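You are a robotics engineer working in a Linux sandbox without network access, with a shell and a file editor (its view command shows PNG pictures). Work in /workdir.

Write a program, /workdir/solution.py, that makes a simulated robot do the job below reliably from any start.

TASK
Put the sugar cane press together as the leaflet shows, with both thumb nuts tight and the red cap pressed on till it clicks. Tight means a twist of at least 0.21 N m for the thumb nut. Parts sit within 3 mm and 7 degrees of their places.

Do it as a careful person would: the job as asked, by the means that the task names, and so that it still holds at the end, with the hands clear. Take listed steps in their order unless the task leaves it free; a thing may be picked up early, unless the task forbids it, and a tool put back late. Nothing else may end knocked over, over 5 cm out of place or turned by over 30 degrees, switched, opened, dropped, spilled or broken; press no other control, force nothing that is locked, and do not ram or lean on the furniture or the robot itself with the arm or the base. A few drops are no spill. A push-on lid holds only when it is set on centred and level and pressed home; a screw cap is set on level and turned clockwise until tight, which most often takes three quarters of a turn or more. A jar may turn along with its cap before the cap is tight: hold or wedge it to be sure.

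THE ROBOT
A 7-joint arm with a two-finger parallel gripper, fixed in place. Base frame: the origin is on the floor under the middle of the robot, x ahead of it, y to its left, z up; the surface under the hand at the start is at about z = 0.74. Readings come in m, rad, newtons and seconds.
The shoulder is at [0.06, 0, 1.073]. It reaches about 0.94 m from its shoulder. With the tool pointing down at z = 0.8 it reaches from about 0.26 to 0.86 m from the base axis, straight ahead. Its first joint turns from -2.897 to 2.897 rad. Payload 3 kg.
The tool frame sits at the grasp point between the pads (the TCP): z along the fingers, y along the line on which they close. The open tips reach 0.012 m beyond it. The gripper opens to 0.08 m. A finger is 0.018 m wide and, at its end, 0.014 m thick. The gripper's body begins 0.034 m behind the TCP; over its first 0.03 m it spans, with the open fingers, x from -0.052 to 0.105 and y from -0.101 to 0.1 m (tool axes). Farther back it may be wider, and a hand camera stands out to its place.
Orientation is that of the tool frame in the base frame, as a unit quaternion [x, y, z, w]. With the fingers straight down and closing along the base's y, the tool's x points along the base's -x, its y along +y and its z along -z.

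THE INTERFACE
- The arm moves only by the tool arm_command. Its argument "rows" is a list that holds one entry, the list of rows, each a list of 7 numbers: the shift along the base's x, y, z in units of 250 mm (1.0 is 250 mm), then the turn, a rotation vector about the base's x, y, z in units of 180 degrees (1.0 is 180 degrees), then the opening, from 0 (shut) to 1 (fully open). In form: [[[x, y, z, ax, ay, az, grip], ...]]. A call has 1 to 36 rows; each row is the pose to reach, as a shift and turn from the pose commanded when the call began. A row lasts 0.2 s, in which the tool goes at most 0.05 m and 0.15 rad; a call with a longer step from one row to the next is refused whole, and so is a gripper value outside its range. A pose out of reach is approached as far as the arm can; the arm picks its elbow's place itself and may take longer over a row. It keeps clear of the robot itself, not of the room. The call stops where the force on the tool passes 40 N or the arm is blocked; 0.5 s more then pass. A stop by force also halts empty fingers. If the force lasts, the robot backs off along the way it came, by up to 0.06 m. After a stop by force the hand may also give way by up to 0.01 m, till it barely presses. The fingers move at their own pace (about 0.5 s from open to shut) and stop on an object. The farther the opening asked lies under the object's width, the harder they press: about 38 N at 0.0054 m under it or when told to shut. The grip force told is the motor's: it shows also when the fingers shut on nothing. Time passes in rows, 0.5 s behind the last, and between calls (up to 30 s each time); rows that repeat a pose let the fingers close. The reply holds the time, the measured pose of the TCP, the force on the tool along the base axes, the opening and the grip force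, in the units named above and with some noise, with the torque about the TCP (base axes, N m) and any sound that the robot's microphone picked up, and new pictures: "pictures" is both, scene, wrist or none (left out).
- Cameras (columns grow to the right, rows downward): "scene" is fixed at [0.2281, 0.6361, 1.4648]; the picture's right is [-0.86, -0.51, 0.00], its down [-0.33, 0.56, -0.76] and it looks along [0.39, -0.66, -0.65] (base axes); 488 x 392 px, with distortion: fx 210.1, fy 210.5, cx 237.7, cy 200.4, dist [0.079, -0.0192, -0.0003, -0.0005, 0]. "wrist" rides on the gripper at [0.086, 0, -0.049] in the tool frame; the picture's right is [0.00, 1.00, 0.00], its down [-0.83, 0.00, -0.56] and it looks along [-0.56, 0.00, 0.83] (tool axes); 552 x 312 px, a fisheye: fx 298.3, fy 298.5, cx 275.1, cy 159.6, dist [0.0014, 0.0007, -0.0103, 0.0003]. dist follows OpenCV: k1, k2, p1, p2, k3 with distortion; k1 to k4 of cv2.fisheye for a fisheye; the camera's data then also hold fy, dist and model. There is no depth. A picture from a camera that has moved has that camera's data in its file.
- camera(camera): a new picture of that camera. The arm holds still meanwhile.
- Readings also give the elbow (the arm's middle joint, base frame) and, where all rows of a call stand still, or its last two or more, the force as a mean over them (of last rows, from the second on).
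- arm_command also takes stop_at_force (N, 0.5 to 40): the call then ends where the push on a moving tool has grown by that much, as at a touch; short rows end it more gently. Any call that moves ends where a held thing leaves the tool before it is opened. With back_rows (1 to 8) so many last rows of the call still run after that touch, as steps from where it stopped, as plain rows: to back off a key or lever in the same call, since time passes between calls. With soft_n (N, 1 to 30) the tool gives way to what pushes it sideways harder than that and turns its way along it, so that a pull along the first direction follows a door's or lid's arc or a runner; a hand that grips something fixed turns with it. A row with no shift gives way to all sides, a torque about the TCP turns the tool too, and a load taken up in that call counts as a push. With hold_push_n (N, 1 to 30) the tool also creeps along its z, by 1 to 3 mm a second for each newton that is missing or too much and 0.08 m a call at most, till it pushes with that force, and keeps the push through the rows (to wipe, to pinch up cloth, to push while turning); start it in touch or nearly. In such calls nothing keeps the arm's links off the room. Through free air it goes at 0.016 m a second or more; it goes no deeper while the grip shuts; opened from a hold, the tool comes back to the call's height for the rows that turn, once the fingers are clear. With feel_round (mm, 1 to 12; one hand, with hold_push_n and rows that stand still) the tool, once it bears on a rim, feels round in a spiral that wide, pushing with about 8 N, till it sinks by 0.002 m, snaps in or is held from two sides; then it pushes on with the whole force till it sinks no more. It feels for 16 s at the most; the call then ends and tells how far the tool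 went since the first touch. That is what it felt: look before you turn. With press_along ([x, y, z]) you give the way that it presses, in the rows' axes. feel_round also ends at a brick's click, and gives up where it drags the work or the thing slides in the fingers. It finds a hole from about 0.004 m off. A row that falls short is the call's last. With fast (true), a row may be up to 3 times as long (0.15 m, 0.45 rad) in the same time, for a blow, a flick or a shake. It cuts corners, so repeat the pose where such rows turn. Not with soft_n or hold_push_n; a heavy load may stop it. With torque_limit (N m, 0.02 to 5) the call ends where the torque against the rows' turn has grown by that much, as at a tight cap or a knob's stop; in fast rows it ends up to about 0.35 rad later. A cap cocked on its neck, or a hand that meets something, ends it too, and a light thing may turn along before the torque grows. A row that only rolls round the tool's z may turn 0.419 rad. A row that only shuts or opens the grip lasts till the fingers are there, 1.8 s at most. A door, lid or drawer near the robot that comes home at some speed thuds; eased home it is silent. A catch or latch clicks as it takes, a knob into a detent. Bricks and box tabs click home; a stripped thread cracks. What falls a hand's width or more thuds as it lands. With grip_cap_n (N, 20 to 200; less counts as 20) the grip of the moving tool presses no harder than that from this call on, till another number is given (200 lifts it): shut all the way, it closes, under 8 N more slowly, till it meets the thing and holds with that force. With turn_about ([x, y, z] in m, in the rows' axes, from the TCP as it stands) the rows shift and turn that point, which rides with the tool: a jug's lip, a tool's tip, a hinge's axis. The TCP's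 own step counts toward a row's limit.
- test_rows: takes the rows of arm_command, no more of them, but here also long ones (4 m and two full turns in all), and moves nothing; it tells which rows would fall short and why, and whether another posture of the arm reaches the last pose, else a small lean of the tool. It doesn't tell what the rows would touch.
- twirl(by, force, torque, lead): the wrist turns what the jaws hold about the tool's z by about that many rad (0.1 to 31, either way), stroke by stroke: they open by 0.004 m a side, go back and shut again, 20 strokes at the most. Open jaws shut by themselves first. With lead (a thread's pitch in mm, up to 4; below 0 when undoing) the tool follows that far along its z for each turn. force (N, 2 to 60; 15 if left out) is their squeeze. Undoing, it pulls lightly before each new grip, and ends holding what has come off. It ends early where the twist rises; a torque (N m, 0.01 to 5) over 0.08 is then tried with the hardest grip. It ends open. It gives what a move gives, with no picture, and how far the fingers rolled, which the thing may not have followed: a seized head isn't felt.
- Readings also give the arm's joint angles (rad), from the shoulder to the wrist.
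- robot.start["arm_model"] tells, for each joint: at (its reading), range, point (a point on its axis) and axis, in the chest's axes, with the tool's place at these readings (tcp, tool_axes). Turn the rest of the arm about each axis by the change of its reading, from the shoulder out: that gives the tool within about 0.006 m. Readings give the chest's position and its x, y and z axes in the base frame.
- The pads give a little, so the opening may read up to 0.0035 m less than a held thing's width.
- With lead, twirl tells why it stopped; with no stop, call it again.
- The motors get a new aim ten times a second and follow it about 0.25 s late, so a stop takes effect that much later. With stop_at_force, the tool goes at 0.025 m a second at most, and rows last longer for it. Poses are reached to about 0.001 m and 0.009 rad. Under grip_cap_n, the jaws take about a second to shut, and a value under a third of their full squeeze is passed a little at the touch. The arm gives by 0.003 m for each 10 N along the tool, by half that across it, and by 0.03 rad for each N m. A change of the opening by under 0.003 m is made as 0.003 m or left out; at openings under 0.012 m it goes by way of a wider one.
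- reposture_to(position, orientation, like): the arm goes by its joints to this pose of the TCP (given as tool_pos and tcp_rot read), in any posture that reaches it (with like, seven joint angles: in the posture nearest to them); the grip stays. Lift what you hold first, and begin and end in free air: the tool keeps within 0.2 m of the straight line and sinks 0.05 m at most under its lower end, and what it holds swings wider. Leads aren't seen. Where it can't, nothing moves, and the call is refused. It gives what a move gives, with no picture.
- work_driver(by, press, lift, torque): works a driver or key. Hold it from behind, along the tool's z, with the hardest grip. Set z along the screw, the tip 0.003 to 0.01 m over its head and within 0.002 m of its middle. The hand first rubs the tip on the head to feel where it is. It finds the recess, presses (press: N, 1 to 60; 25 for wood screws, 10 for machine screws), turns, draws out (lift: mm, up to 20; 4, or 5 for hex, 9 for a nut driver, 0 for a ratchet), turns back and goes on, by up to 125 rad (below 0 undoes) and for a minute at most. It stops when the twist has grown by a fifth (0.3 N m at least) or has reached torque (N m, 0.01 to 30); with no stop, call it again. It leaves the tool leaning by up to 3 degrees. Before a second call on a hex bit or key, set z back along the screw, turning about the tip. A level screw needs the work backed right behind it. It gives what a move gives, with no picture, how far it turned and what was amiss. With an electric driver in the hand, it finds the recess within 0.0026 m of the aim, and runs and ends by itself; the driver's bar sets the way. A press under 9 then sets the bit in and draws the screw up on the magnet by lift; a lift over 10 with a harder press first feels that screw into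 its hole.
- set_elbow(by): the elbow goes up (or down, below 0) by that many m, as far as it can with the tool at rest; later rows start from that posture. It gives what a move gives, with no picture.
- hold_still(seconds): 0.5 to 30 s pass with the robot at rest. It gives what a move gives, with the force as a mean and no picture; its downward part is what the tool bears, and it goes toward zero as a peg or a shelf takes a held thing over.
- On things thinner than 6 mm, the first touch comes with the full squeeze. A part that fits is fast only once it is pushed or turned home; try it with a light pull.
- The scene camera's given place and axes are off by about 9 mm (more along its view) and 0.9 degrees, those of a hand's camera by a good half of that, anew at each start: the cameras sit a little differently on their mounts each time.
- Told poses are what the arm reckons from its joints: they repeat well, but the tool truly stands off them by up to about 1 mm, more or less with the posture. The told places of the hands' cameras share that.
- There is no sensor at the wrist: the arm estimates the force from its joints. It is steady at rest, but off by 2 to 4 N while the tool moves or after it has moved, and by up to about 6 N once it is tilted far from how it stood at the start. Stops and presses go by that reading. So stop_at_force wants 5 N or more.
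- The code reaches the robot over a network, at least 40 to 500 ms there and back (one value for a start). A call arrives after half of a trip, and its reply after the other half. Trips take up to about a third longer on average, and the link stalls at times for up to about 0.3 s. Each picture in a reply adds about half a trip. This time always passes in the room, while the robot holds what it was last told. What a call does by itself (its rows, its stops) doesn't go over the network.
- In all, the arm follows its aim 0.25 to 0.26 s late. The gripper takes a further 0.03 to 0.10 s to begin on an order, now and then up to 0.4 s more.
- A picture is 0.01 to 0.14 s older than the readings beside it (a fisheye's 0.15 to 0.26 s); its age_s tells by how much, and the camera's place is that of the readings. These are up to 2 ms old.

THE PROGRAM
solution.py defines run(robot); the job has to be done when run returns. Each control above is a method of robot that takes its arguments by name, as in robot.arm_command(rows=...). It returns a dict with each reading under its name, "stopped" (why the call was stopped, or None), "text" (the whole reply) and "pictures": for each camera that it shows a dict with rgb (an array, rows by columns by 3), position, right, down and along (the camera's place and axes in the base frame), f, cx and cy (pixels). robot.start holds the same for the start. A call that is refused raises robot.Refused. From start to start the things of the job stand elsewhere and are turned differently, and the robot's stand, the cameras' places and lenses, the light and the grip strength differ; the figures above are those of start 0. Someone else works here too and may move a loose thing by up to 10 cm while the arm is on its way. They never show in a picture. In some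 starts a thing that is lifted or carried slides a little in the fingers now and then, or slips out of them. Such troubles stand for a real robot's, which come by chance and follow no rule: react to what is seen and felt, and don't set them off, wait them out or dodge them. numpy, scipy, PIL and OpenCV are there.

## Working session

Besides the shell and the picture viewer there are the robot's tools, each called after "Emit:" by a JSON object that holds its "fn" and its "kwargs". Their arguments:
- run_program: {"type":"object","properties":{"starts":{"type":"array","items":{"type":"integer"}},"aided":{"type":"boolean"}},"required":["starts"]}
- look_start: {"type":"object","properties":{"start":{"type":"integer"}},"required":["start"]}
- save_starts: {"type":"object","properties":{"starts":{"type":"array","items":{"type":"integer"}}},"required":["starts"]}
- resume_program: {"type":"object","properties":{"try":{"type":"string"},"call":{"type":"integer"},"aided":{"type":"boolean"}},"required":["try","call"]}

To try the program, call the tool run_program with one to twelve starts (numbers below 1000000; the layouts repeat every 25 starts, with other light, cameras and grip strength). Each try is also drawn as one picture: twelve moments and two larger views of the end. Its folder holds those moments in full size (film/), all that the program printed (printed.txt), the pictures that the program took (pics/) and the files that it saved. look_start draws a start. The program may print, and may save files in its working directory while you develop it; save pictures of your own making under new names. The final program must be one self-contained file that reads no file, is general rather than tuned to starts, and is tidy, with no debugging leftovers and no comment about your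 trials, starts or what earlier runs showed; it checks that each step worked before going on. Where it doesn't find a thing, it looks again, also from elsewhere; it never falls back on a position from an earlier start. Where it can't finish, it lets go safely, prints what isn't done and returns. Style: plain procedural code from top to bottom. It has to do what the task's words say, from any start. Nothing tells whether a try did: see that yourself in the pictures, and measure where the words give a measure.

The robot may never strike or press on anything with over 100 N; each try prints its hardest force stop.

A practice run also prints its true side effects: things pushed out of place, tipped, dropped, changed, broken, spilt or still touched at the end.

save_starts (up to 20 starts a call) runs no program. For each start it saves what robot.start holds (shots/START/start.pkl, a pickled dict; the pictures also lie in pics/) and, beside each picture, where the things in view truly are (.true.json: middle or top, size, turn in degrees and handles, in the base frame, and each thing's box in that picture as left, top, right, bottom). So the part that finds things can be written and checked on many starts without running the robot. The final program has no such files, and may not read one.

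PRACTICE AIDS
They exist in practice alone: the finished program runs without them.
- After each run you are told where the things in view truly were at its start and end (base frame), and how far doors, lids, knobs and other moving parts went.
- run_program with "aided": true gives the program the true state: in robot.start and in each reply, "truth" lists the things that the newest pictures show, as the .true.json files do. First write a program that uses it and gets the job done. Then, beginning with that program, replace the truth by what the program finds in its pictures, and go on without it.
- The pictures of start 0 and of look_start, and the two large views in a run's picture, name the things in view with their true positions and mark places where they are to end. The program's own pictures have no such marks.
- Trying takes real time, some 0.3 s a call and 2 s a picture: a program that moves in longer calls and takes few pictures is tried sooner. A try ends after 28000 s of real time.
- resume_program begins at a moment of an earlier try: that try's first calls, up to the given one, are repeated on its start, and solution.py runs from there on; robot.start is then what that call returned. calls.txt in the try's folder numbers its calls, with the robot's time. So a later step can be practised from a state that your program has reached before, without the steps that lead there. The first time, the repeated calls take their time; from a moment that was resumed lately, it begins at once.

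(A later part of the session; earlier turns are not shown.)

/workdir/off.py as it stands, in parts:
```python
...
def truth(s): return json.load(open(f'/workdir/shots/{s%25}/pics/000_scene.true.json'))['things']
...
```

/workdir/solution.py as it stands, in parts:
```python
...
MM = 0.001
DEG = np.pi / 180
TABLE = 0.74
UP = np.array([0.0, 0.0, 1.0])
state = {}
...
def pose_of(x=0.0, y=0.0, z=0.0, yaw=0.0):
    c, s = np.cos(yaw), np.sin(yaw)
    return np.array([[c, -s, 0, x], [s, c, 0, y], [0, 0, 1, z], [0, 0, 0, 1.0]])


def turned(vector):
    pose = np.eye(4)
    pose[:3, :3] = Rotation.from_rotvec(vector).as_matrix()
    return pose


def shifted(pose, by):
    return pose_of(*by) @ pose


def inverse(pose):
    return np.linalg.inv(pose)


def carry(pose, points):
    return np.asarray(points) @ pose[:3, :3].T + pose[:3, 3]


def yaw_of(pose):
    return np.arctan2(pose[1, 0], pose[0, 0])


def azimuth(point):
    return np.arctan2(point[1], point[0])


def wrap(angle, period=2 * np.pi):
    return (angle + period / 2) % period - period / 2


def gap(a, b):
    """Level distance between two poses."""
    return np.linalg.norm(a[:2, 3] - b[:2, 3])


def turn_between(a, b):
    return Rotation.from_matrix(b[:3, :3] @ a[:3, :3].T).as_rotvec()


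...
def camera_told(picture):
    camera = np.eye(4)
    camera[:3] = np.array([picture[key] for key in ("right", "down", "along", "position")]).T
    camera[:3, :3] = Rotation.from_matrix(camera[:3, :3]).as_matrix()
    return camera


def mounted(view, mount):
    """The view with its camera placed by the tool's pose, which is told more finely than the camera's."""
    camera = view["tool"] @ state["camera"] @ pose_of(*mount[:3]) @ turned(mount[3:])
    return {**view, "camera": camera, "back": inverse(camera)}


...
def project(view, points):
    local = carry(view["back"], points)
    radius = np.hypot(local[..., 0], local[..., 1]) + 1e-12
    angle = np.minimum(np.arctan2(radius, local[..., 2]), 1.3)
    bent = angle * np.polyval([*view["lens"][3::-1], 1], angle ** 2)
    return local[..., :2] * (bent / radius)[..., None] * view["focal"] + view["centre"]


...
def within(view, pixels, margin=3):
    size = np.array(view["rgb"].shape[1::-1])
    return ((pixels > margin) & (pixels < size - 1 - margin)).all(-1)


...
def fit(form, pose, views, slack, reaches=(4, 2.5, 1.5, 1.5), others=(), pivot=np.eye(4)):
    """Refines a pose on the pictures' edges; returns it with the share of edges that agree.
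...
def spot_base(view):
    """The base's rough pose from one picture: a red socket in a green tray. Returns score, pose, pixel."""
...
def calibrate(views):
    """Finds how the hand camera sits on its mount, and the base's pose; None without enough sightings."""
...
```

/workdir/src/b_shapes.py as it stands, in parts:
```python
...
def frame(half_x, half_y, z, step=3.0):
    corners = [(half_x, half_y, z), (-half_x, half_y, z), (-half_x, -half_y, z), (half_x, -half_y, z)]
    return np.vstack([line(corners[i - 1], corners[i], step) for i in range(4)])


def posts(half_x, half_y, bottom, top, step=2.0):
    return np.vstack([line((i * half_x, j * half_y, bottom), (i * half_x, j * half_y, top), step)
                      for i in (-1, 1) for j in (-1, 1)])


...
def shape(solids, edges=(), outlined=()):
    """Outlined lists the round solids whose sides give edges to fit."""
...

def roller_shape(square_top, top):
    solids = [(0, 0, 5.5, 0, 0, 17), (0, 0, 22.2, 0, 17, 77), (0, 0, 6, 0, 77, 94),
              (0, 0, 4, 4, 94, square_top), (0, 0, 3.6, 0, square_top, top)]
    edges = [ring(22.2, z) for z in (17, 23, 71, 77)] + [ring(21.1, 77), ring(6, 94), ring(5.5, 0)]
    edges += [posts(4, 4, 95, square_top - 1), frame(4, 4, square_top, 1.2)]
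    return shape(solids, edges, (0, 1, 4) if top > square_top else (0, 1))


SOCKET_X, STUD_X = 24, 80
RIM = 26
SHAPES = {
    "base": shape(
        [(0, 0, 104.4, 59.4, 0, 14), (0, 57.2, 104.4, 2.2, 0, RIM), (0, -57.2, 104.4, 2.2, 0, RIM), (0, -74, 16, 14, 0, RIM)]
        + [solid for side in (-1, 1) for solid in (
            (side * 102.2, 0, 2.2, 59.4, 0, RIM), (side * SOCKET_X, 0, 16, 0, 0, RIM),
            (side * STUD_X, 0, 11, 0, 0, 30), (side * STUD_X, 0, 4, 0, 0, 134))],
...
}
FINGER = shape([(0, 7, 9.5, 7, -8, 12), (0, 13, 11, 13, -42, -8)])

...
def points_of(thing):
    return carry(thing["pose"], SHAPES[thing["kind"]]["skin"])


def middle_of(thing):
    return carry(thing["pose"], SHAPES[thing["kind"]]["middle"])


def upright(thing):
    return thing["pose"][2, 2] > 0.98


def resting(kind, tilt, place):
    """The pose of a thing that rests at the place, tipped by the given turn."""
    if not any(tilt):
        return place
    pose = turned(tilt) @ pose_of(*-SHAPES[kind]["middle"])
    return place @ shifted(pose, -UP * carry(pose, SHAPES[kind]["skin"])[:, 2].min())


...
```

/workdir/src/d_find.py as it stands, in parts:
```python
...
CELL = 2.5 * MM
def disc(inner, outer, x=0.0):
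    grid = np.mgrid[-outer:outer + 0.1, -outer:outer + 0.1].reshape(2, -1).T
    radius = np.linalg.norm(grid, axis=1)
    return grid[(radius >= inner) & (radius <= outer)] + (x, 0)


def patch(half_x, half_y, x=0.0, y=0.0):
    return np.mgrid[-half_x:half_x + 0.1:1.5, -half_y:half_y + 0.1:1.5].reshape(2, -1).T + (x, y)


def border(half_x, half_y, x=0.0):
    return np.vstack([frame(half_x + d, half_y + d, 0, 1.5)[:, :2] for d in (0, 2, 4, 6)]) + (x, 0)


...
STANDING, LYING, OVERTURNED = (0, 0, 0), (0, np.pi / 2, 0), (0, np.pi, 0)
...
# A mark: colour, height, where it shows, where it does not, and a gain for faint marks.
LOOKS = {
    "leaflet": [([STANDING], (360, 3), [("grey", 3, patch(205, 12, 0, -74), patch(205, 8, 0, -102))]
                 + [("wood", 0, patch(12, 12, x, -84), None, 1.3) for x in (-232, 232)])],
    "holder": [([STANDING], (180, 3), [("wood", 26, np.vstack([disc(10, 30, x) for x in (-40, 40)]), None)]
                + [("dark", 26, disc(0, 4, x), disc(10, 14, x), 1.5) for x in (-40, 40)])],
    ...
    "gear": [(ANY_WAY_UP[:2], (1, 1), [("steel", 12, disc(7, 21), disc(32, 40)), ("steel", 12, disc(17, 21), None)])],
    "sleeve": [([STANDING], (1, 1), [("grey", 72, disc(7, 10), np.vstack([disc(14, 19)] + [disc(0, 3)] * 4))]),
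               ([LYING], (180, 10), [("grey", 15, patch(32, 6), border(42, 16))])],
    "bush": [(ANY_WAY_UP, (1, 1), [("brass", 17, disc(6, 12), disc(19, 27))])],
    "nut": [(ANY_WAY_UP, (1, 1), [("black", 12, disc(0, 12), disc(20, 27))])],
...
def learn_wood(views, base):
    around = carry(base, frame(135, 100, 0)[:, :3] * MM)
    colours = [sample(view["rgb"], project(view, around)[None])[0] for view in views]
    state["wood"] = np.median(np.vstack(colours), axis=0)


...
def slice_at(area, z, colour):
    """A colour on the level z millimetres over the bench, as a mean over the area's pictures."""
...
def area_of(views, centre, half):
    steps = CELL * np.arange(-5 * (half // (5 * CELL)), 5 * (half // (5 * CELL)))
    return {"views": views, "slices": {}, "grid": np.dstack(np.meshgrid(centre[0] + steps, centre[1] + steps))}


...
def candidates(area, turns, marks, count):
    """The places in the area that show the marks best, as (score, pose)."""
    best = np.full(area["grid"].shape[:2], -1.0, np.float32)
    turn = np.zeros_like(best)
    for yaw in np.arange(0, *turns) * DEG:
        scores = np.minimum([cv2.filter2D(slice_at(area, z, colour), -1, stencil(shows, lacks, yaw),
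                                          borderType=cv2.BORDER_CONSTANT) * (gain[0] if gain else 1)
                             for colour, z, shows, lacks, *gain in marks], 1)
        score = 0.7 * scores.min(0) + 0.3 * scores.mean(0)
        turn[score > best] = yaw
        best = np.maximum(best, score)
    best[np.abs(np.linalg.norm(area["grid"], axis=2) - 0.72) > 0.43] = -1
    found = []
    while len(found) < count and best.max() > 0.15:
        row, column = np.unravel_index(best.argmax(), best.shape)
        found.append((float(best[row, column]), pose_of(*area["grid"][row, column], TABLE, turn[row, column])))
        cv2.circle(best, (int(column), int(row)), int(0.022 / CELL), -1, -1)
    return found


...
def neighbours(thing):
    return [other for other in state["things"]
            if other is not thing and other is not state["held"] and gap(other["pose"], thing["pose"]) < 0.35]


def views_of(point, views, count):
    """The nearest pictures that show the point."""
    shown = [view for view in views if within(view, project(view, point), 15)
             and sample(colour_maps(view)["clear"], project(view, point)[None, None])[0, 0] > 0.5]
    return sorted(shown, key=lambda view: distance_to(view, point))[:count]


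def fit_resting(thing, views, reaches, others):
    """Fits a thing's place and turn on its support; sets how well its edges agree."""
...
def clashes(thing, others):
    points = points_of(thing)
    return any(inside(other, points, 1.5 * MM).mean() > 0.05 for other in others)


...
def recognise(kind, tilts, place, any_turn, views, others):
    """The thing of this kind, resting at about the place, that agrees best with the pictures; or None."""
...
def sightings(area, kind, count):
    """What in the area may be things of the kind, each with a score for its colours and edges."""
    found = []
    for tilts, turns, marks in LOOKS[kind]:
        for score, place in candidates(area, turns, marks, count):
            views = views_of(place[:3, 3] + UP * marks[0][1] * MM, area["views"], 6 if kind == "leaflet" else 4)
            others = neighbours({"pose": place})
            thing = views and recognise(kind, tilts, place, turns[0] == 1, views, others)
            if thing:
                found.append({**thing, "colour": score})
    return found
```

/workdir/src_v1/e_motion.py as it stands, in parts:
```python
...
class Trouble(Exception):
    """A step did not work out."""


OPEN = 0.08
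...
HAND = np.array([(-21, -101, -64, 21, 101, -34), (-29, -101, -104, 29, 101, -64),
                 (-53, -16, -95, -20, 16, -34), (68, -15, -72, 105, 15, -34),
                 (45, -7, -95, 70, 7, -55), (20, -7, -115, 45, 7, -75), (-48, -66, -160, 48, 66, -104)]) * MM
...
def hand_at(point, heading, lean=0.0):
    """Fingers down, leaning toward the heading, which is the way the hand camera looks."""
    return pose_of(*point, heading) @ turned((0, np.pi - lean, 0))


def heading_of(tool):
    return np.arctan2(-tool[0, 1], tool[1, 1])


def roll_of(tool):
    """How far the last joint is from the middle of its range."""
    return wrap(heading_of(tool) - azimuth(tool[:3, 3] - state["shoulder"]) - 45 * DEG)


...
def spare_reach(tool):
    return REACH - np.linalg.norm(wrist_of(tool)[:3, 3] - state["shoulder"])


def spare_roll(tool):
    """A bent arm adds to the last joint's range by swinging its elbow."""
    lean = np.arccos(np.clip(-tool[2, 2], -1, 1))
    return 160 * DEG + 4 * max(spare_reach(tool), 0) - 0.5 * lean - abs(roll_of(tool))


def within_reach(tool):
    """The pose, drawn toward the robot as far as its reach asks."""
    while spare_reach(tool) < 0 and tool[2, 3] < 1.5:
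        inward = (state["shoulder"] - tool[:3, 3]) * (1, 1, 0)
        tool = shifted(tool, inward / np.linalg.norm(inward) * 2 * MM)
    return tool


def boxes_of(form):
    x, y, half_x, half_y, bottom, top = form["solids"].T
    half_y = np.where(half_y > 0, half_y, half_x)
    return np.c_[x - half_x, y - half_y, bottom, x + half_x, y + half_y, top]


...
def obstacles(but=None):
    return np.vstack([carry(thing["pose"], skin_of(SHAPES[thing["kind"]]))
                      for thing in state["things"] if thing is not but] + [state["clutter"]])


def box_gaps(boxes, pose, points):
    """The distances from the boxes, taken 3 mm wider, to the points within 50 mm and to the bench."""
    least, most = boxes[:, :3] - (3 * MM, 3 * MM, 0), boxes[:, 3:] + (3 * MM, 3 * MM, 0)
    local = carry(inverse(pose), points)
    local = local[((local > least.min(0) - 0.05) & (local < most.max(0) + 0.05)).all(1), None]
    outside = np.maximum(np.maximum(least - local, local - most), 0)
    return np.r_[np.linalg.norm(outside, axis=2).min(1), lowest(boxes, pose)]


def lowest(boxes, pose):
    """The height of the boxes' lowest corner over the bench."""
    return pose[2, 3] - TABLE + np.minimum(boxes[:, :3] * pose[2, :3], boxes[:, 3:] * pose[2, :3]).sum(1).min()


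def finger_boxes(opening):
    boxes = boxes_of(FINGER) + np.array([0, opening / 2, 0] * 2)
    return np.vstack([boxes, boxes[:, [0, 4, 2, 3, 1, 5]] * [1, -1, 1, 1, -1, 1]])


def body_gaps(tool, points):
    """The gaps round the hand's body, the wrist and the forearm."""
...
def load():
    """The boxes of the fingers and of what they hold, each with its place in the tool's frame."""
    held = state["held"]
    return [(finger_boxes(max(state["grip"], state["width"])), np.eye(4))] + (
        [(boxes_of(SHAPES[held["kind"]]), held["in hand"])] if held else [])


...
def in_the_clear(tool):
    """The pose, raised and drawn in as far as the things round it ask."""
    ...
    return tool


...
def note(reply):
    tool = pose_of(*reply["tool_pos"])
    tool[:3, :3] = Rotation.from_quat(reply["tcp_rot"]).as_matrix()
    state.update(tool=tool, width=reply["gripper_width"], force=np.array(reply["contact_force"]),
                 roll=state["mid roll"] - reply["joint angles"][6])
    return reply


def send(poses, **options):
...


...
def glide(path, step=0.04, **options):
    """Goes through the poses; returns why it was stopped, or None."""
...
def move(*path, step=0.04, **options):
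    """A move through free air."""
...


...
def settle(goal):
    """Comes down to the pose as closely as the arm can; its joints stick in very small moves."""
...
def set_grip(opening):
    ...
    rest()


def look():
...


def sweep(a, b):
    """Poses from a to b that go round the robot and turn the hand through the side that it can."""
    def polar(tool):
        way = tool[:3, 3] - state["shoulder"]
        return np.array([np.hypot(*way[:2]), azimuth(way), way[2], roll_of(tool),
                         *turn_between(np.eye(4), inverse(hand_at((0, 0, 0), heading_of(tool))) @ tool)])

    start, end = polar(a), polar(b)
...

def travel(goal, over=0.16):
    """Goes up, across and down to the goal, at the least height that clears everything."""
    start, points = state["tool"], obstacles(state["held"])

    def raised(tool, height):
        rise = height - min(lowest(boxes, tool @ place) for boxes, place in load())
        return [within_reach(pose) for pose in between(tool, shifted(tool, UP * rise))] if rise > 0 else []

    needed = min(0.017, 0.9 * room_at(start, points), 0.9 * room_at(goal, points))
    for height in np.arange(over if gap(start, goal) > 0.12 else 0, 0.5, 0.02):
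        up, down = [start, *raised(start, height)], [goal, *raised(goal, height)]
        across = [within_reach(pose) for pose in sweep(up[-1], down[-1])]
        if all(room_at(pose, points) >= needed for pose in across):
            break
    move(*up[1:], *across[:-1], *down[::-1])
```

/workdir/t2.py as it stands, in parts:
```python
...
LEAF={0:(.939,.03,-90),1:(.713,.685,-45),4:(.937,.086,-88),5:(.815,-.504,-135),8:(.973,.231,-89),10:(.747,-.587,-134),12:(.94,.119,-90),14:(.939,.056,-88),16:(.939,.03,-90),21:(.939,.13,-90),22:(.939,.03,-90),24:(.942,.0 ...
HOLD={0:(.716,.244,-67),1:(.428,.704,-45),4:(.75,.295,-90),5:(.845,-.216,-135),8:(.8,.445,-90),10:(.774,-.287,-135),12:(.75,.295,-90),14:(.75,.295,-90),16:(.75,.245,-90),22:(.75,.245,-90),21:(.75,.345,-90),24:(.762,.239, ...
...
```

```bash
cd /workdir && python3 - <<'EOF'
p='src/d_find.py';s=open(p).read()
s=s.replace('''    "sleeve": [([STANDING], (1, 1), [("grey", 72, disc(7, 10), np.vstack([disc(14, 19)] + [disc(0, 3)] * 4))]),
               ([LYING], (180, 10), [("grey", 15, patch(32, 6), border(42, 16))])],
''','''    "sleeve": [([STANDING], (1, 1), [("grey", 72, disc(7, 10), disc(0, 3), 1.3),
                                     ("grey", 72, disc(7, 10), disc(14, 19), 2)]),
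               ([LYING], (180, 10), [("grey", 15, patch(32, 6), patch(32, 4, 0, y)) for y in (-21, 21)]
                + [("grey", 15, patch(32, 6), patch(4, 6, x)) for x in (-48, 48)])],
''')
s=s.replace('''LOOKS = {
''','''LOOKS = {
    "base": [([STANDING], (360, 3), [("green", 24, border(95, 50), border(112, 67), 1.3),
                                     ("green", 20, patch(12, 8, 0, -76), patch(12, 8, 0, 76), 1.5)])],
''')
s=s.replace('score = 0.7 * scores.min(0) + 0.3 * scores.mean(0)','score = np.sqrt(np.maximum(scores.min(0), 0) * np.maximum(scores.mean(0), 0))')
s=s.replace('''            others = neighbours({"pose": place})
''','''            others = [] if kind == "base" else neighbours({"pose": place})
''')
s=s.replace('''            thing = views and recognise(kind, tilts, place, turns[0] == 1, views, others)
            if thing:
                found.append({**thing, "colour": score})
    return found
''','''            thing = views and recognise(kind, tilts, place, turns[0] == 1, views, others)
            if thing:
                found.append({**thing, "score": thing["agree"] * score ** 0.3})
    return sorted(found, key=lambda thing: -thing["score"])


def find_square(thing, views):
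    """Turns a standing roller or gear so that its square agrees with the pictures."""
    others = [(SHAPES[other["kind"]], other["pose"]) for other in neighbours(thing)]
    trials = [fit(SQUARES[thing["kind"]], thing["pose"] @ pose_of(yaw=turn * DEG), views,
                  (0.5 * MM, 0.5 * MM, 0, 0, 0, 0.15), (2.5, 1.5, 1.2), others) for turn in range(-45, 45, 15)]
    pose = max(trials, key=lambda trial: trial[1])[0]
    thing["pose"] = thing["pose"] @ pose_of(yaw=wrap(yaw_of(pose) - yaw_of(thing["pose"]), np.pi / 2))
''')
open(p,'w').write(s)

p='src/b_shapes.py';s=open(p).read()
s=s.replace('''FINGER = shape(''','''SQUARES = {kind: {**form, "edges": form["edges"][np.hypot(*form["edges"][:, :2].T) < reach], "outlined": []}
           for kind, form in SHAPES.items() for reach in [{"gear": 7 * MM}.get(kind, 5.8 * MM)]}
FINGER = shape(''')
s=s.replace('''SQUARES = {kind: {**form, "edges": form["edges"][np.hypot(*form["edges"][:, :2].T) < reach], "outlined": []}
           for kind, form in SHAPES.items() for reach in [{"gear": 7 * MM}.get(kind, 5.8 * MM)]}
''','''SQUARES = {kind: shape(SHAPES[kind]["solids"] / MM, edges) for kind, edges in (
    ("short roller", square_spindle(116)), ("drive roller", square_spindle(130)), ("gear", [frame(4.4, 4.4, 24, 0.5)]))}
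''')
s=s.replace('''def roller_shape(''','''def square_spindle(top):
    return [posts(4, 4, 95, top - 1), frame(4, 4, top, 0.8)]


def roller_shape(''')
s=s.replace('''    edges += [posts(4, 4, 95, square_top - 1), frame(4, 4, square_top, 1.2)]
    return shape(solids, edges, ''','''    return shape(solids, edges + square_spindle(square_top), ''')
open(p,'w').write(s)

p='src/e_motion.py';s=open(p).read()
a=s.index('def boxes_of');b=s.index('def box_gaps')
s=s[:a]+'''def obstacles(*but):
    return np.vstack([np.zeros((0, 3))] + [points_of(thing) for thing in state["things"]
                                          if all(thing is not other for other in but)])


'''+s[b:]
s=s.replace('boxes_of(FINGER)','FINGER["boxes"]').replace('boxes_of(SHAPES[held["kind"]])','SHAPES[held["kind"]]["boxes"]')
s=s.replace('''    state.update(tool=tool, width=reply["gripper_width"], force=np.array(reply["contact_force"]),
                 roll=state["mid roll"] - reply["joint angles"][6])
''','''    state.update(tool=tool, width=reply["gripper_width"], roll=state["mid roll"] - reply["joint angles"][6])
    state["clicked"] |= "snap" in str(reply.get("heard")) or "click" in str(reply.get("heard"))
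''')
s=s.replace('''def travel(goal, over=0.16):
    """Goes up, across and down to the goal, at the least height that clears everything."""
    start, points = state["tool"], obstacles(state["held"])
''','''def travel(goal):
    """Goes up, across and down to the goal, at the least height that clears everything."""
    start, points = state["tool"], obstacles(state["held"])
    over = 0.04 if state["held"] else 0.16
''')
s+='''

def look_at(point, heading, distance):
    """A picture with the point over its middle, or from as near to that as the arm can go."""
    tool = hand_at((0, 0, 0), heading)
    travel(in_the_clear(shifted(tool, point - carry(tool @ state["camera"], (0, -0.2 * distance, distance)))))
    return look()
'''
open(p,'w').write(s)
EOF
git mv 2>/dev/null; rm src/f_handle.py src/g_survey.py src/h_build.py
cat > src/f_survey.py <<'EOF'


# ---------------------------------------------------------------- the survey

COUNTS = {"leaflet": 1, "holder": 1, "drive roller": 1, "short roller": 1, "plate": 1, "crank": 1,
          "gear": 2, "sleeve": 2, "bush": 2, "nut": 2, "cap": 1}
SURE = 0.42


def look_from(angle, radius, z, lean):
    state["grip"] = 0 if state["held"] else OPEN
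    move(*sweep(state["tool"], hand_at((radius * np.cos(angle), radius * np.sin(angle), z), angle, lean * DEG)))
    return look()


def look_over(middle, angles=(-44, -22, 0, 22, 44)):
    """Pictures of the near, the middle and the far bench, at angles round the given direction."""
    rings = [(0.48, 1.08, -26), (0.68, 1.08, -20), (0.68, 1.1, 5)]
    return [look_from(middle + angle * DEG, *ring) for k, angle in enumerate(angles) for ring in rings[::(-1) ** k]]


def look_round(base):
    """Four close pictures of the base, each with the hand turned another way."""
    views = []
    for turn, z, back, side in ((180, 0.2, 0, 0), (90, 0.25, 0.03, 0.08), (0, 0.19, 0.02, -0.04), (-90, 0.21, 0.04, 0.05)):
        heading = azimuth(base[:2, 3]) + turn * DEG
        move(*sweep(state["tool"], hand_at(carry(pose_of(*base[:2, 3], TABLE, heading), (-back, side, z)), heading)))
        views.append(look())
    return views


def look_about(point, distance):
    """Three pictures of a place from different sides."""
    point = np.r_[point[:2], TABLE + 0.02]
    turns = (-45, 0, 45) if np.hypot(*point[:2]) > 0.78 else (-70, 30, 130)
    return [look_at(point, azimuth(point) + turn * DEG, distance) for turn in turns]


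def first_survey():
    """Finds the base, calibrates the camera on it, and takes stock of the bench."""
    for lean, angle in product((-26, -12, -20), (0, -35, 35, 70, -70)):
        score, base, _ = spot_base(look_from(angle * DEG, 0.5, 1.1, lean))
        if score < 0.6:
            continue
        views = look_round(base)
        views += look_over(azimuth(base[:2, 3]))
        base = calibrate(views[::-1])
        if base is not None:
            break
    else:
        raise Trouble("the base is not in sight")
    views = [mounted(view, state["mount"]) for view in views]
    learn_wood(views[:4], base)
    state["base"] = {"kind": "base", "pose": base, "seat": np.eye(4)}
    state["things"] = [state["base"]]
    area = area_of(views, base[:2, 3], 0.64)
    bare = (slice_at(area, 0, "wood") > 0.3).astype(np.uint8)
    state["bench"] = area["grid"][::8, ::8], cv2.distanceTransform(bare, cv2.DIST_L2, 3)[::8, ::8] * CELL
    look_again(take_stock(area))


def missing(kind):
    return COUNTS[kind] - sum(thing["kind"] == kind for thing in state["things"])


def forget(thing):
    state["things"] = [other for other in state["things"] if other is not thing]


def take_stock(area):
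    """Adds the missing things that the area shows; returns the doubtful sightings of those still missing."""
    doubts = []
    for kind in filter(missing, COUNTS):
        for thing in sightings(area, kind, 3 + 2 * missing(kind)):
            if missing(kind) and not clashes(thing, neighbours(thing)):
                (state["things"] if thing["agree"] > SURE and thing["score"] > 0.3 else doubts).append(thing)
    return [thing for thing in doubts if missing(thing["kind"])]


def review(views, centre, half):
    """Forgets what is no longer in its place in the pictures, and takes stock there."""
    area = area_of(views, centre, half)
    if len(views_of(middle_of(state["base"]), views, 4)) > 1 and not measure_base(views):
        find_base(area)
    for thing in state["things"]:
        shown = views_of(middle_of(thing), views, 4)
        if "seat" not in thing and thing is not state["held"] and len(shown) > 1:
            if fit_resting({**thing}, shown, (3, 2, 1.5), neighbours(thing))["agree"] < 0.7 * SURE:
                forget(thing)
            elif thing["kind"] != "leaflet":
                fit_resting(thing, shown, (3, 2, 1.5), neighbours(thing))
    return take_stock(area)


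def search(point, distance=0.3):
    return review(look_about(point, distance), point, 0.22)


def look_again(doubts, angles=(-66, -50, -33, -11, 11, 33, 50, 66)):
    """While things are missing: closer looks at doubtful sightings, and the whole bench from new places."""
    for last_round in (False, True):
        doubts = sorted(doubts, key=lambda thing: -thing["score"])
        for k, thing in enumerate(doubts[:5]):
            if missing(thing["kind"]) and all(gap(thing["pose"], other["pose"]) > 0.08 for other in doubts[:k]):
                search(middle_of(thing))
        if last_round or not any(map(missing, COUNTS)):
            return
        base = state["base"]["pose"]
        doubts = review(look_over(azimuth(base[:2, 3]), angles), base[:2, 3], 0.75)


def place_base(pose):
    for thing in state["things"]:
        if "seat" in thing:
            thing["pose"] = pose @ thing["seat"]


def measure_base(views):
    """Follows small shifts of the base; tells whether the pictures show it there."""
    base = state["base"]
    others = [(SHAPES[other["kind"]], other["pose"]) for other in state["things"] if other is not base]
    pose, agree = fit(SHAPES["base"], base["pose"], views_of(middle_of(base), views, 4) or views,
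                      (0.7 * MM, 0.7 * MM, 0, 0, 0, 0.005), others=others)
    if agree > SURE:
        place_base(pose)
    return agree > SURE


def find_base(area):
    found = sightings(area, "base", 2)
    if found and found[0]["agree"] > 0.8 * SURE:
        place_base(found[0]["pose"])
EOF
cat > src/g_handle.py <<'EOF'


# ---------------------------------------------------------------- choosing a grip
# In millimetres and degrees. Width: between the pads. Pads: the height of their middle on the part,
# for an upright and for a leaning hand. Turns: the hand's headings to the part. Alike: the turn after
# which the part fits its seat again. Rights: the tilt from which it rights itself. Shifts: places along it.

ROUND = range(0, 360, 10)
SQUARE = range(0, 360, 90)
GRIPS = {
    "bush": dict(width=28, pads=(19.5, 16), turns=ROUND, alike=10, rights=21),
    "short roller": dict(width=8, pads=(105, 108), turns=SQUARE, alike=90, rights=1),
    "drive roller": dict(width=8, pads=(111, 114), turns=SQUARE, alike=90, rights=1),
    "sleeve": dict(width=22, pads=(69.5, 62), turns=ROUND, alike=10, rights=11),
    "plate": dict(width=40, pads=(10.3, 10), turns=(0, 180), alike=180, rights=11, shifts=(0, -15, 15, -40, 40)),
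    "nut": dict(width=30, pads=(10.8, 10), turns=ROUND, alike=10, rights=26),
    "gear": dict(width=24, pads=(22, 25.5), turns=ROUND, alike=90, rights=21),
    "crank": dict(width=24, pads=(10.3, 10), turns=(0, -12, 12, -24, 24, 180), alike=360, rights=6),
    "cap": dict(width=22, pads=(10.3, 9), turns=ROUND, alike=10, rights=26),
}
LEANS = range(-55, 56, 5)
PAD = 3.4 * MM
MARGIN = 7 * MM


def strain(tool, opening, others, own):
    """How awkward a pose is, by what is near the hand and by the arm's limits; infinite where it won't do."""
    reach, roll = spare_reach(tool), spare_roll(tool)
    if min(reach, roll) < 0 or lowest(HAND, tool) < 2 * MM:
        return np.inf
    gaps = np.r_[box_gaps(finger_boxes(opening), tool, others), body_gaps(tool, np.vstack([others, own]))]
    if gaps.min() < 0.9 * MM:
        return np.inf
    return (np.log1p(np.exp(-gaps / (5 * MM)).sum()) + 2 * np.exp(-gaps.min() / (2 * MM)) + 5 * (1 + tool[2, 2])
            + 3 * np.exp(-reach / 0.012) + np.exp(-roll / 0.2) + (abs(roll_of(tool)) / np.pi) ** 4)


def near(points, pose):
    return points[np.linalg.norm(points[:, :2] - pose[:2, 3], axis=1) < 0.42]


def ways_to_take(thing, leans, *without):
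    """The grips on the part where it rests, as (strain, tool in the part's frame), easiest first."""
    grip, pose, own = GRIPS[thing["kind"]], thing["pose"], points_of(thing)
    width, others, ways = grip["width"] * MM, near(obstacles(thing, *without), pose), []
    for lean, shift, turn in product(leans, grip.get("shifts", (0,)), grip["turns"]):
        across = pose @ pose_of(yaw=turn * DEG)
        if abs(across[2, 1]) < 0.1:
            point = carry(pose, (shift * MM, 0, grip["pads"][lean != 0 or not upright(thing)] * MM))
            tool = hand_at(point, heading_of(across), lean * DEG) @ pose_of(z=-PAD)
            low = TABLE + lowest(finger_boxes(width), tool) - own[:, 2].min()
            tool = shifted(tool, UP * max(0, 1.3 * MM - low))
            ways.append((strain(tool, width + 2 * MARGIN, others, own) + abs(shift) / 8, inverse(pose) @ tool))
    return sorted((way for way in ways if way[0] < np.inf), key=lambda way: way[0])


def best_plan(thing, ways, places_for):
    """The easiest pair of a grip and a place for the part so gripped, or None."""
    form, opening = SHAPES[thing["kind"]], GRIPS[thing["kind"]]["width"] * MM + MARGIN
    others, known, best = obstacles(thing), {}, (np.inf, None)
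    for take, hand in ways:
        for extra, place in places_for(hand) if take < best[0] else ():
            key = (np.round(place @ hand, 4) + 0.0).tobytes()
            if key not in known and take + extra < best[0]:
                known[key] = strain(place @ hand, opening, near(others, place), carry(place, form["skin"]))
            if take + extra + known.get(key, np.inf) < best[0]:
                best = (take + extra + known[key], (hand, place))
    return best[1]


def plan_seating(thing, seat):
    """Rollers may go in from any grip; the other parts only from straight above."""
    roller = "roller" in thing["kind"]
    places = [(0, state["base"]["pose"] @ seat @ pose_of(yaw=spin * DEG))
              for spin in range(0, 360, GRIPS[thing["kind"]]["alike"])]
    ways = ways_to_take(thing, LEANS if roller else [0]) if roller or upright(thing) else []
    return best_plan(thing, ways, lambda hand: [place for place in places if (place[1] @ hand)[2, 2] < -0.55])


def free_spots(thing, away_from):
    """A few bare places on the bench in easy reach, the roomiest and nearest to the thing first."""
    grid, bare = state["bench"]
    usable = (np.abs(np.linalg.norm(grid, axis=2) - 0.63) < 0.14) & (bare > 0.03)
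    spots, points = grid[usable], obstacles(thing)[::3, :2]
    size = np.hypot(*(points_of(thing) - middle_of(thing))[:, :2].T).max() * upright(thing)
    room = np.minimum([np.linalg.norm(points - spot, axis=1).min() for spot in spots], 2 * bare[usable]) - size
    merit = np.minimum(room, 0.09) - 0.15 * np.linalg.norm(spots - middle_of(thing)[:2], axis=1)
    merit[room < 0.03] = -np.inf
    if away_from:
        merit[np.linalg.norm(spots - middle_of(away_from)[:2], axis=1) < 0.2] = -np.inf
    for _ in range(5):
        if merit.max() > -np.inf:
            spot = spots[merit.argmax()]
            merit[np.linalg.norm(spots - spot, axis=1) < 0.1] = -np.inf
            yield spot


def plan_setting_down(thing, ways, away_from=None):
    """Sets the part on a free spot so that it ends up standing; an overturned one first goes on its side."""
    form, rights = SHAPES[thing["kind"]], GRIPS[thing["kind"]]["rights"] * DEG
    wanted = np.pi / 2 if thing["pose"][2, 2] < -0.7 else 0

    def places_for(hand):
        poses = [hand_at((0, 0, 0), 0, lean * DEG) @ inverse(hand) for lean in LEANS]
        offs = [abs(np.arccos(np.clip(pose[2, 2], -1, 1)) - wanted) for pose in poses]
        for off, pose in zip(offs, poses):
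            if off < min(rights, 16 * DEG if wanted else rights):
                pose = shifted(pose, -np.r_[carry(pose, form["middle"])[:2], carry(pose, form["skin"])[:, 2].min()])
                yield from ((off / (5 * DEG), pose_of(*spot, TABLE, heading * DEG) @ pose) for heading in range(0, 360, 30))

    for spot in free_spots(thing, away_from):
        plan = best_plan(thing, ways[:60], places_for)
        if plan:
            return plan
    return None


# ---------------------------------------------------------------- picking up and setting down

def refine(thing, views):
    """Fits a part's place in close pictures; tells whether it is there."""
    trial = fit_resting({**thing}, views, (6, 4, 2.5, 1.5), neighbours(thing))
    if thing["kind"] in SQUARES and upright(thing):
        find_square(trial, views)
    fit_resting(trial, views, (2.5, 1.5, 1.5), neighbours(thing))
    if trial["agree"] > SURE:
        thing.update(trial)
    return trial["agree"] > SURE


def inspect(thing):
    """A close look at a part from the side that it is likely to be taken from."""
    point, ways = middle_of(thing), ways_to_take(thing, [0])
    heading = heading_of(thing["pose"] @ ways[0][1]) if ways and thing["kind"] in ("plate", "crank") else azimuth(point)
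    state["grip"] = OPEN
    thing["views"] = [look_at(point, heading, 0.18 + (point[2] - TABLE))]
    if not refine(thing, thing["views"]):
        forget(thing)
        raise Trouble(f"the {thing['kind']} is not where it was", point)


def pick(thing, hand):
    """Looks at the part once more on the way down, grips it and lifts it."""
    kind, width = thing["kind"], GRIPS[thing["kind"]]["width"] * MM
    goal, own = thing["pose"] @ hand, points_of(thing)
    top = own[np.linalg.norm(own[:, :2] - goal[:2, 3], axis=1) < 0.03, 2].max()
    over = max(top - TABLE - lowest(finger_boxes(width), goal), 0.012)
    state["grip"] = OPEN
    travel(in_the_clear(shifted(goal, UP * (over + 0.025))))
    before = {**thing}
    if not refine(thing, thing["views"] + [look()]) or gap(before["pose"], thing["pose"]) > 6 * MM:
        forget(thing)
        raise Trouble(f"the {kind} is not where it was", middle_of(thing))
    goal = thing["pose"] @ hand
    if len(GRIPS[kind]["turns"]) > 8 and upright(thing):
        goal = hand_at(goal[:3, 3], heading_of(before["pose"] @ hand)) @ turned(tilt_of(goal))
    state["grip"] = width + 2 * MARGIN
    settle(shifted(goal, UP * (over + 0.006)))
    move(goal, step=0.01, stop_at_force=8)
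    settle(goal)
    set_grip(0)
    if not holds(thing):
        forget(thing)
        raise Trouble(f"the {kind} is not between the pads", middle_of(thing))
    measure_grip(thing, hand, look())
    state["held"] = thing
    move(within_reach(shifted(state["tool"], UP * 0.02)), step=0.01)


def holds(thing):
    return abs(state["width"] + 0.7 * MM - GRIPS[thing["kind"]]["width"] * MM) < 2 * MM


def measure_grip(thing, hand, view):
    """How the part sits in the hand: where it was seen, as the pads have centred and squared it."""
    in_hand = inverse(view["tool"]) @ thing["pose"]
    pads = hand @ pose_of(z=PAD)
    thing["pivot"] = pose_of(*pads[:3, 3], heading_of(pads))
    if len(GRIPS[thing["kind"]]["turns"]) <= 4:
        in_hand = in_hand @ pose_of(yaw=wrap(heading_of(inverse(in_hand)) - heading_of(hand)))
    in_hand[1, 3] -= (in_hand @ thing["pivot"])[1, 3]
    spin = 0.05 * (thing["kind"] in ("gear", "crank"))
    pose, _ = fit(SHAPES[thing["kind"]], view["tool"] @ in_hand, [view],
                  (0.1 * MM, 0.3 * MM, 0, 0, 0, spin), pivot=thing["pivot"])
    thing["in hand"] = inverse(view["tool"]) @ pose
    thing["seen"], thing["agree"] = fit_in_hand(thing, view, thing["in hand"])


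def fit_in_hand(thing, view, in_hand):
    spin = 0.02 * (thing["kind"] in ("gear", "crank"))
    pose, agree = fit(SHAPES[thing["kind"]], view["tool"] @ in_hand, [view],
                      (0.7 * MM, 0.1 * MM, 2 * MM, 0, 0.03, spin), (5, 3, 2, 1.5), pivot=thing["pivot"])
    return inverse(view["tool"]) @ pose, agree


def measure_held(view):
    """Follows a slide of the part in the fingers by the change in how it shows."""
    thing = state["held"]
    if not holds(thing):
        raise Trouble(f"the {thing['kind']} has left the fingers")
    seen, agree = fit_in_hand(thing, view, thing["seen"])
    if agree < 0.75 * thing["agree"]:
        pivot = thing["pivot"]
        guesses = [thing["seen"] @ pivot @ turned((0, tilt * DEG, 0)) @ pose_of(z=-drop * MM) @ inverse(pivot)
                   for drop, tilt in product((0, 4, 8, 12), (0, -6, 6, -14, 14))]
        seen, agree = max((fit_in_hand(thing, view, guess) for guess in guesses), key=lambda trial: trial[1])
    points = SHAPES[thing["kind"]]["edges"][:, :3]
    before, after = [project(view, carry(view["tool"] @ pose, points)) for pose in (thing["seen"], seen)]
    if np.linalg.norm(after - before, axis=1)[within(view, before)].mean() > 1.5:
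        thing["in hand"] = seen @ inverse(thing["seen"]) @ thing["in hand"]
        thing["seen"], thing["agree"] = seen, agree
    thing["pose"] = view["tool"] @ thing["in hand"]


def let_go(thing, pose):
    set_grip(state["width"] + MARGIN + 2 * MM)
    state["held"], thing["pose"] = None, pose
    clear = points_of(thing)[:, 2].max() - state["tool"][2, 3] + 0.03
    move(within_reach(shifted(state["tool"], UP * max(clear, 0.05))), step=0.015)


def set_down(thing, place):
    travel(within_reach(shifted(place @ inverse(thing["in hand"]), UP * 0.03)))
    measure_held(look())
    goal = place @ inverse(thing["in hand"])
    settle(shifted(goal, UP * 0.012))
    glide([shifted(goal, -UP * 4 * MM)], step=0.004, stop_at_force=5)
    let_go(thing, place)
    if place[2, 2] < 0.9999:
        tilt = STANDING if place[2, 2] > 0.7 else LYING
        pose = resting(thing["kind"], tilt, pose_of(*middle_of(thing)[:2], TABLE, azimuth(place[:2, 2])))
        thing["pose"] = pose if tilt == LYING else pose_of(*place[:2, 3], TABLE, yaw_of(place))


def clear_way(thing):
    """Moves aside a part that stands in the way of taking this one."""
    loose = [other for other in neighbours(thing) if "seat" not in other and other["kind"] in GRIPS]
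    loose.sort(key=lambda other: (not ways_to_take(thing, LEANS, other), gap(other["pose"], thing["pose"])))
    for other in loose[:3]:
        if plan_setting_down(other, ways_to_take(other, LEANS), thing):
            inspect(other)
            plan = plan_setting_down(other, ways_to_take(other, LEANS), thing)
            if plan:
                pick(other, plan[0])
                return set_down(other, plan[1])
    raise Trouble(f"there is no way to take the {thing['kind']}")


def fetch(thing, seat):
    """Gets the part into the hand, held so that it can go into its seat; returns the seat as turned."""
    for _ in range(6):
        inspect(thing)
        plan = plan_seating(thing, seat)
        if plan:
            pick(thing, plan[0])
            return inverse(state["base"]["pose"]) @ plan[1]
        plan = plan_setting_down(thing, ways_to_take(thing, LEANS))
        if plan:
            pick(thing, plan[0])
            set_down(thing, plan[1])
        else:
            clear_way(thing)
    raise Trouble(f"there is no way to seat the {thing['kind']}")
EOF
python3 - <<'EOF'
p='/workdir/src/e_motion.py';s=open(p).read()
s=s.replace('''def roll_of(tool):''','''def tilt_of(tool):
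    """The tool's turn, in its own axes, away from pointing straight down."""
    return turn_between(np.eye(4), inverse(hand_at((0, 0, 0), heading_of(tool))) @ tool)


def roll_of(tool):''')
s=s.replace('''        return np.array([np.hypot(*way[:2]), azimuth(way), way[2], roll_of(tool),
                         *turn_between(np.eye(4), inverse(hand_at((0, 0, 0), heading_of(tool))) @ tool)])
''','''        return np.array([np.hypot(*way[:2]), azimuth(way), way[2], roll_of(tool), *tilt_of(tool)])
''')
s=s.replace('"""A step did not work out."""','"""A step did not work out: why, and perhaps the place to look at."""')
open(p,'w').write(s)
EOF
cat > src/h_build.py <<'EOF'


# ---------------------------------------------------------------- the steps of the leaflet
# Each: the part, its seat in the base's frame (x, z, turn), and the height where it first meets the press.

STEPS = [
    ("bush", -SOCKET_X, 17, 0, RIM), ("bush", SOCKET_X, 17, 0, RIM),
    ("short roller", -SOCKET_X, 22, 0, 38), ("drive roller", SOCKET_X, 22, 15, 38),
    ("sleeve", -STUD_X, 30, 0, 134), ("sleeve", STUD_X, 30, 0, 134),
    ("plate", 0, 102, 0, 164),
    ("nut", -STUD_X, 121, 0, 134), ("nut", STUD_X, 121, 0, 134),
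    ("gear", -SOCKET_X, 116, 0, 138), ("gear", SOCKET_X, 116, 15, 164),
    ("crank", SOCKET_X, 139.5, -75, 164),
    ("cap", SOCKET_X, 155, 0, 164),
]
NUT_HOME = 114 * MM
DEPTH_SLACK = 4.5 * MM


def height_of(thing):
    return (state["tool"] @ thing["in hand"])[2, 3] - TABLE


def tool_over(thing, seat, height):
    return state["base"]["pose"] @ shifted(seat, UP * (height - seat[2, 3])) @ inverse(thing["in hand"])


def aim(thing, seat, entry):
    """Brings the held part just over its seat, with both measured anew."""
    travel(tool_over(thing, seat, entry + 0.02))
    view = look()
    measure_held(view)
    if not measure_base([view]):
        aside = carry(state["tool"], (0, 0.09 * np.sign(state["tool"][:2, 1] @ -state["tool"][:2, 3]), 0))
        travel(in_the_clear(shifted(state["tool"], aside - state["tool"][:3, 3] + UP * 0.02)))
        view = look()
        measure_held(view)
        if not measure_base([view]):
            raise Trouble("the base is not where it was", middle_of(state["base"]))
        travel(tool_over(thing, seat, entry + 0.02))
    settle(tool_over(thing, seat, entry + 0.005))


def lower(thing, height, force=8):
    """Lowers the held part till it touches; tells whether it has touched."""
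    stopped = glide([shifted(state["tool"], UP * (height - height_of(thing)))], step=0.01, stop_at_force=force)
    if not holds(thing):
        raise Trouble(f"the {thing['kind']} has left the fingers")
    return bool(stopped)


def insert(thing, seat, entry):
    """Lowers the held part into its seat, feeling for the way in where it does not go at once."""
    floor = seat[2, 3] - DEPTH_SLACK - 3 * MM
    for feels in (0, 2, 2):
        aim(thing, seat, entry)
        for feel in range(feels + 1):
            if feel:
                send([state["tool"]] * 3, hold_push_n=8, feel_round=4, press_along=[0, 0, -1])
            if not lower(thing, floor):
                raise Trouble(f"the {thing['kind']} meets no seat", middle_of(state["base"]))
            if height_of(thing) < seat[2, 3] + DEPTH_SLACK:
                return
        move(shifted(state["tool"], UP * (entry + 0.02 - height_of(thing))), step=0.01)
    raise Trouble(f"the {thing['kind']} does not go in")


def screw_down(seat):
    """Runs the nut down its stud till the twist rises, then gives it a last, firmer turn."""
    def twirl(height, by, torque):
        state["grip"] = GRIPS["nut"]["width"] * MM + 2 * MARGIN
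        goal = hand_at(carry(state["base"]["pose"], (seat[0, 3], 0, height)), heading_of(state["tool"]))
        move(shifted(goal, UP * max(0, state["tool"][2, 3] - goal[2, 3])))
        settle(goal)
        reply = note(state["robot"].twirl(by=by, force=30, torque=torque, lead=1.25))
        if state["width"] < 0.03:
            raise Trouble("the nut has left the stud")
        return "twist" in (reply["stopped"] or ""), reply["fingers rolled"]

    for _ in range(12):
        if twirl(135.5 * MM, 9.0, 0.26)[0]:
            twirl(134 * MM, 1.2, 0.4)
            tight, rolled = twirl(134 * MM, 2.0, 0.26)
            if tight and rolled < 1.0:
                return
    raise Trouble("the nut does not come tight")


def press_cap(thing, seat):
    for force in (15, 22, 30):
        if not state["clicked"]:
            lower(thing, seat[2, 3] - 0.01, force)
    if not state["clicked"]:
        raise Trouble("the cap does not click")


def do_step(kind, x, z, turn, entry):
    loose = [thing for thing in state["things"] if thing["kind"] == kind and "seat" not in thing]
    if not loose:
        raise Trouble(f"no {kind} is in sight")
    thing = min(loose, key=lambda thing: np.hypot(*thing["pose"][:2, 3]))
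    seat = fetch(thing, pose_of(x * MM, 0, z * MM, turn * DEG))
    state["clicked"] = False
    insert(thing, seat, entry * MM)
    if kind == "cap":
        press_cap(thing, seat)
    if kind == "nut":
        set_grip(state["width"] + 2 * MARGIN)
        state["held"] = None
        screw_down(seat)
        seat[2, 3] = NUT_HOME
    thing["seat"] = seat
    let_go(thing, state["base"]["pose"] @ seat)


# ---------------------------------------------------------------- the job

def rise(height):
    glide([within_reach(shifted(state["tool"], UP * max(0.0, TABLE + height - state["tool"][2, 3])))], step=0.015)


def free_hand():
    """Leaves the hand empty and clear; a part that is still held goes on a free spot."""
    thing = state["held"]
    if thing and holds(thing):
        rise(0.19 + state["tool"][2, 3] - TABLE - height_of(thing))
        plan = plan_setting_down({**thing, "pose": state["tool"] @ thing["in hand"]}, [(0, inverse(thing["in hand"]))])
        if plan:
            return set_down(thing, plan[1])
    if thing:
        forget(thing)
    state["held"] = None
    set_grip(state["width"] + MARGIN)
    rise(0.24)


def recover(trouble):
    point = trouble.args[1] if len(trouble.args) > 1 else state["tool"][:3, 3]
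    free_hand()
    look_again(search(point))


def begin(robot):
    start = robot.start
    state.clear()
    state.update({"robot": robot, "grip": OPEN, "held": None, "things": [], "mount": np.zeros(6), "clicked": False,
                  "shoulder": np.array(start["chest position"]) + start["arm_model"]["point"][0],
                  "mid roll": np.mean(start["arm_model"]["range"][6])})
    note(start)
    state["camera"] = inverse(state["tool"]) @ camera_told(start["pictures"]["wrist"])


def run(robot):
    begin(robot)
    steps, tries, trouble = list(STEPS), 0, None
    while steps and tries < 6:
        try:
            if "base" not in state:
                first_survey()
            elif trouble:
                recover(trouble)
            do_step(*steps[0])
            steps, tries, trouble = steps[1:], 0, None
        except (Trouble, robot.Refused) as error:
            print(f"{steps[0][0]}: {error.args[0]}")
            tries, trouble = tries + 1, error
    try:
        free_hand()
    except (Trouble, robot.Refused) as error:
        print(f"while letting go: {error.args[0]}")
    print("Not done: " + ", ".join(step[0] for step in steps) if steps else "The press is together.")
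EOF
./build.sh; cat > t5.py <<'EOF'
# offline planner check on all layouts with true poses
from off import *
from t2 import LEAF,HOLD
EOF
python3 -c "
import solution
from off import *
print([t['name'] for t in truth(3)])
import pickle
for L in range(25):
    T=[t for f in glob.glob(f'shots/{L}/pics/*.true.json') for t in json.load(open(f))['things']]
    print(L,[(t['name'][-6:],t['centre'][:2],t['yaw']) for t in T if 'leaf' in t['name'] or 'holder' in t['name']][:2],end=' ')
"
```

```text
['cane press base', 'brass bush', 'short roller', 'spacer sleeve', 'gear wheel', 'brass bush', 'drive roller', 'spacer sleeve', 'gear wheel', 'top plate', 'crank', 'thumb nut', 'thumb nut', 'spindle cap']
0 [] 1 [] 2 [] 3 [] 4 [] 5 [] 6 [] 7 [] 8 [] 9 [] 10 [] 11 [] 12 [] 13 [] 14 [('holder', [0.75, 0.295], -90.0), ('holder', [0.75, 0.295], -90.0)] 15 [] 16 [] 17 [] 18 [] 19 [] 20 [] 21 [] 22 [] 23 [] 24 [] 
```

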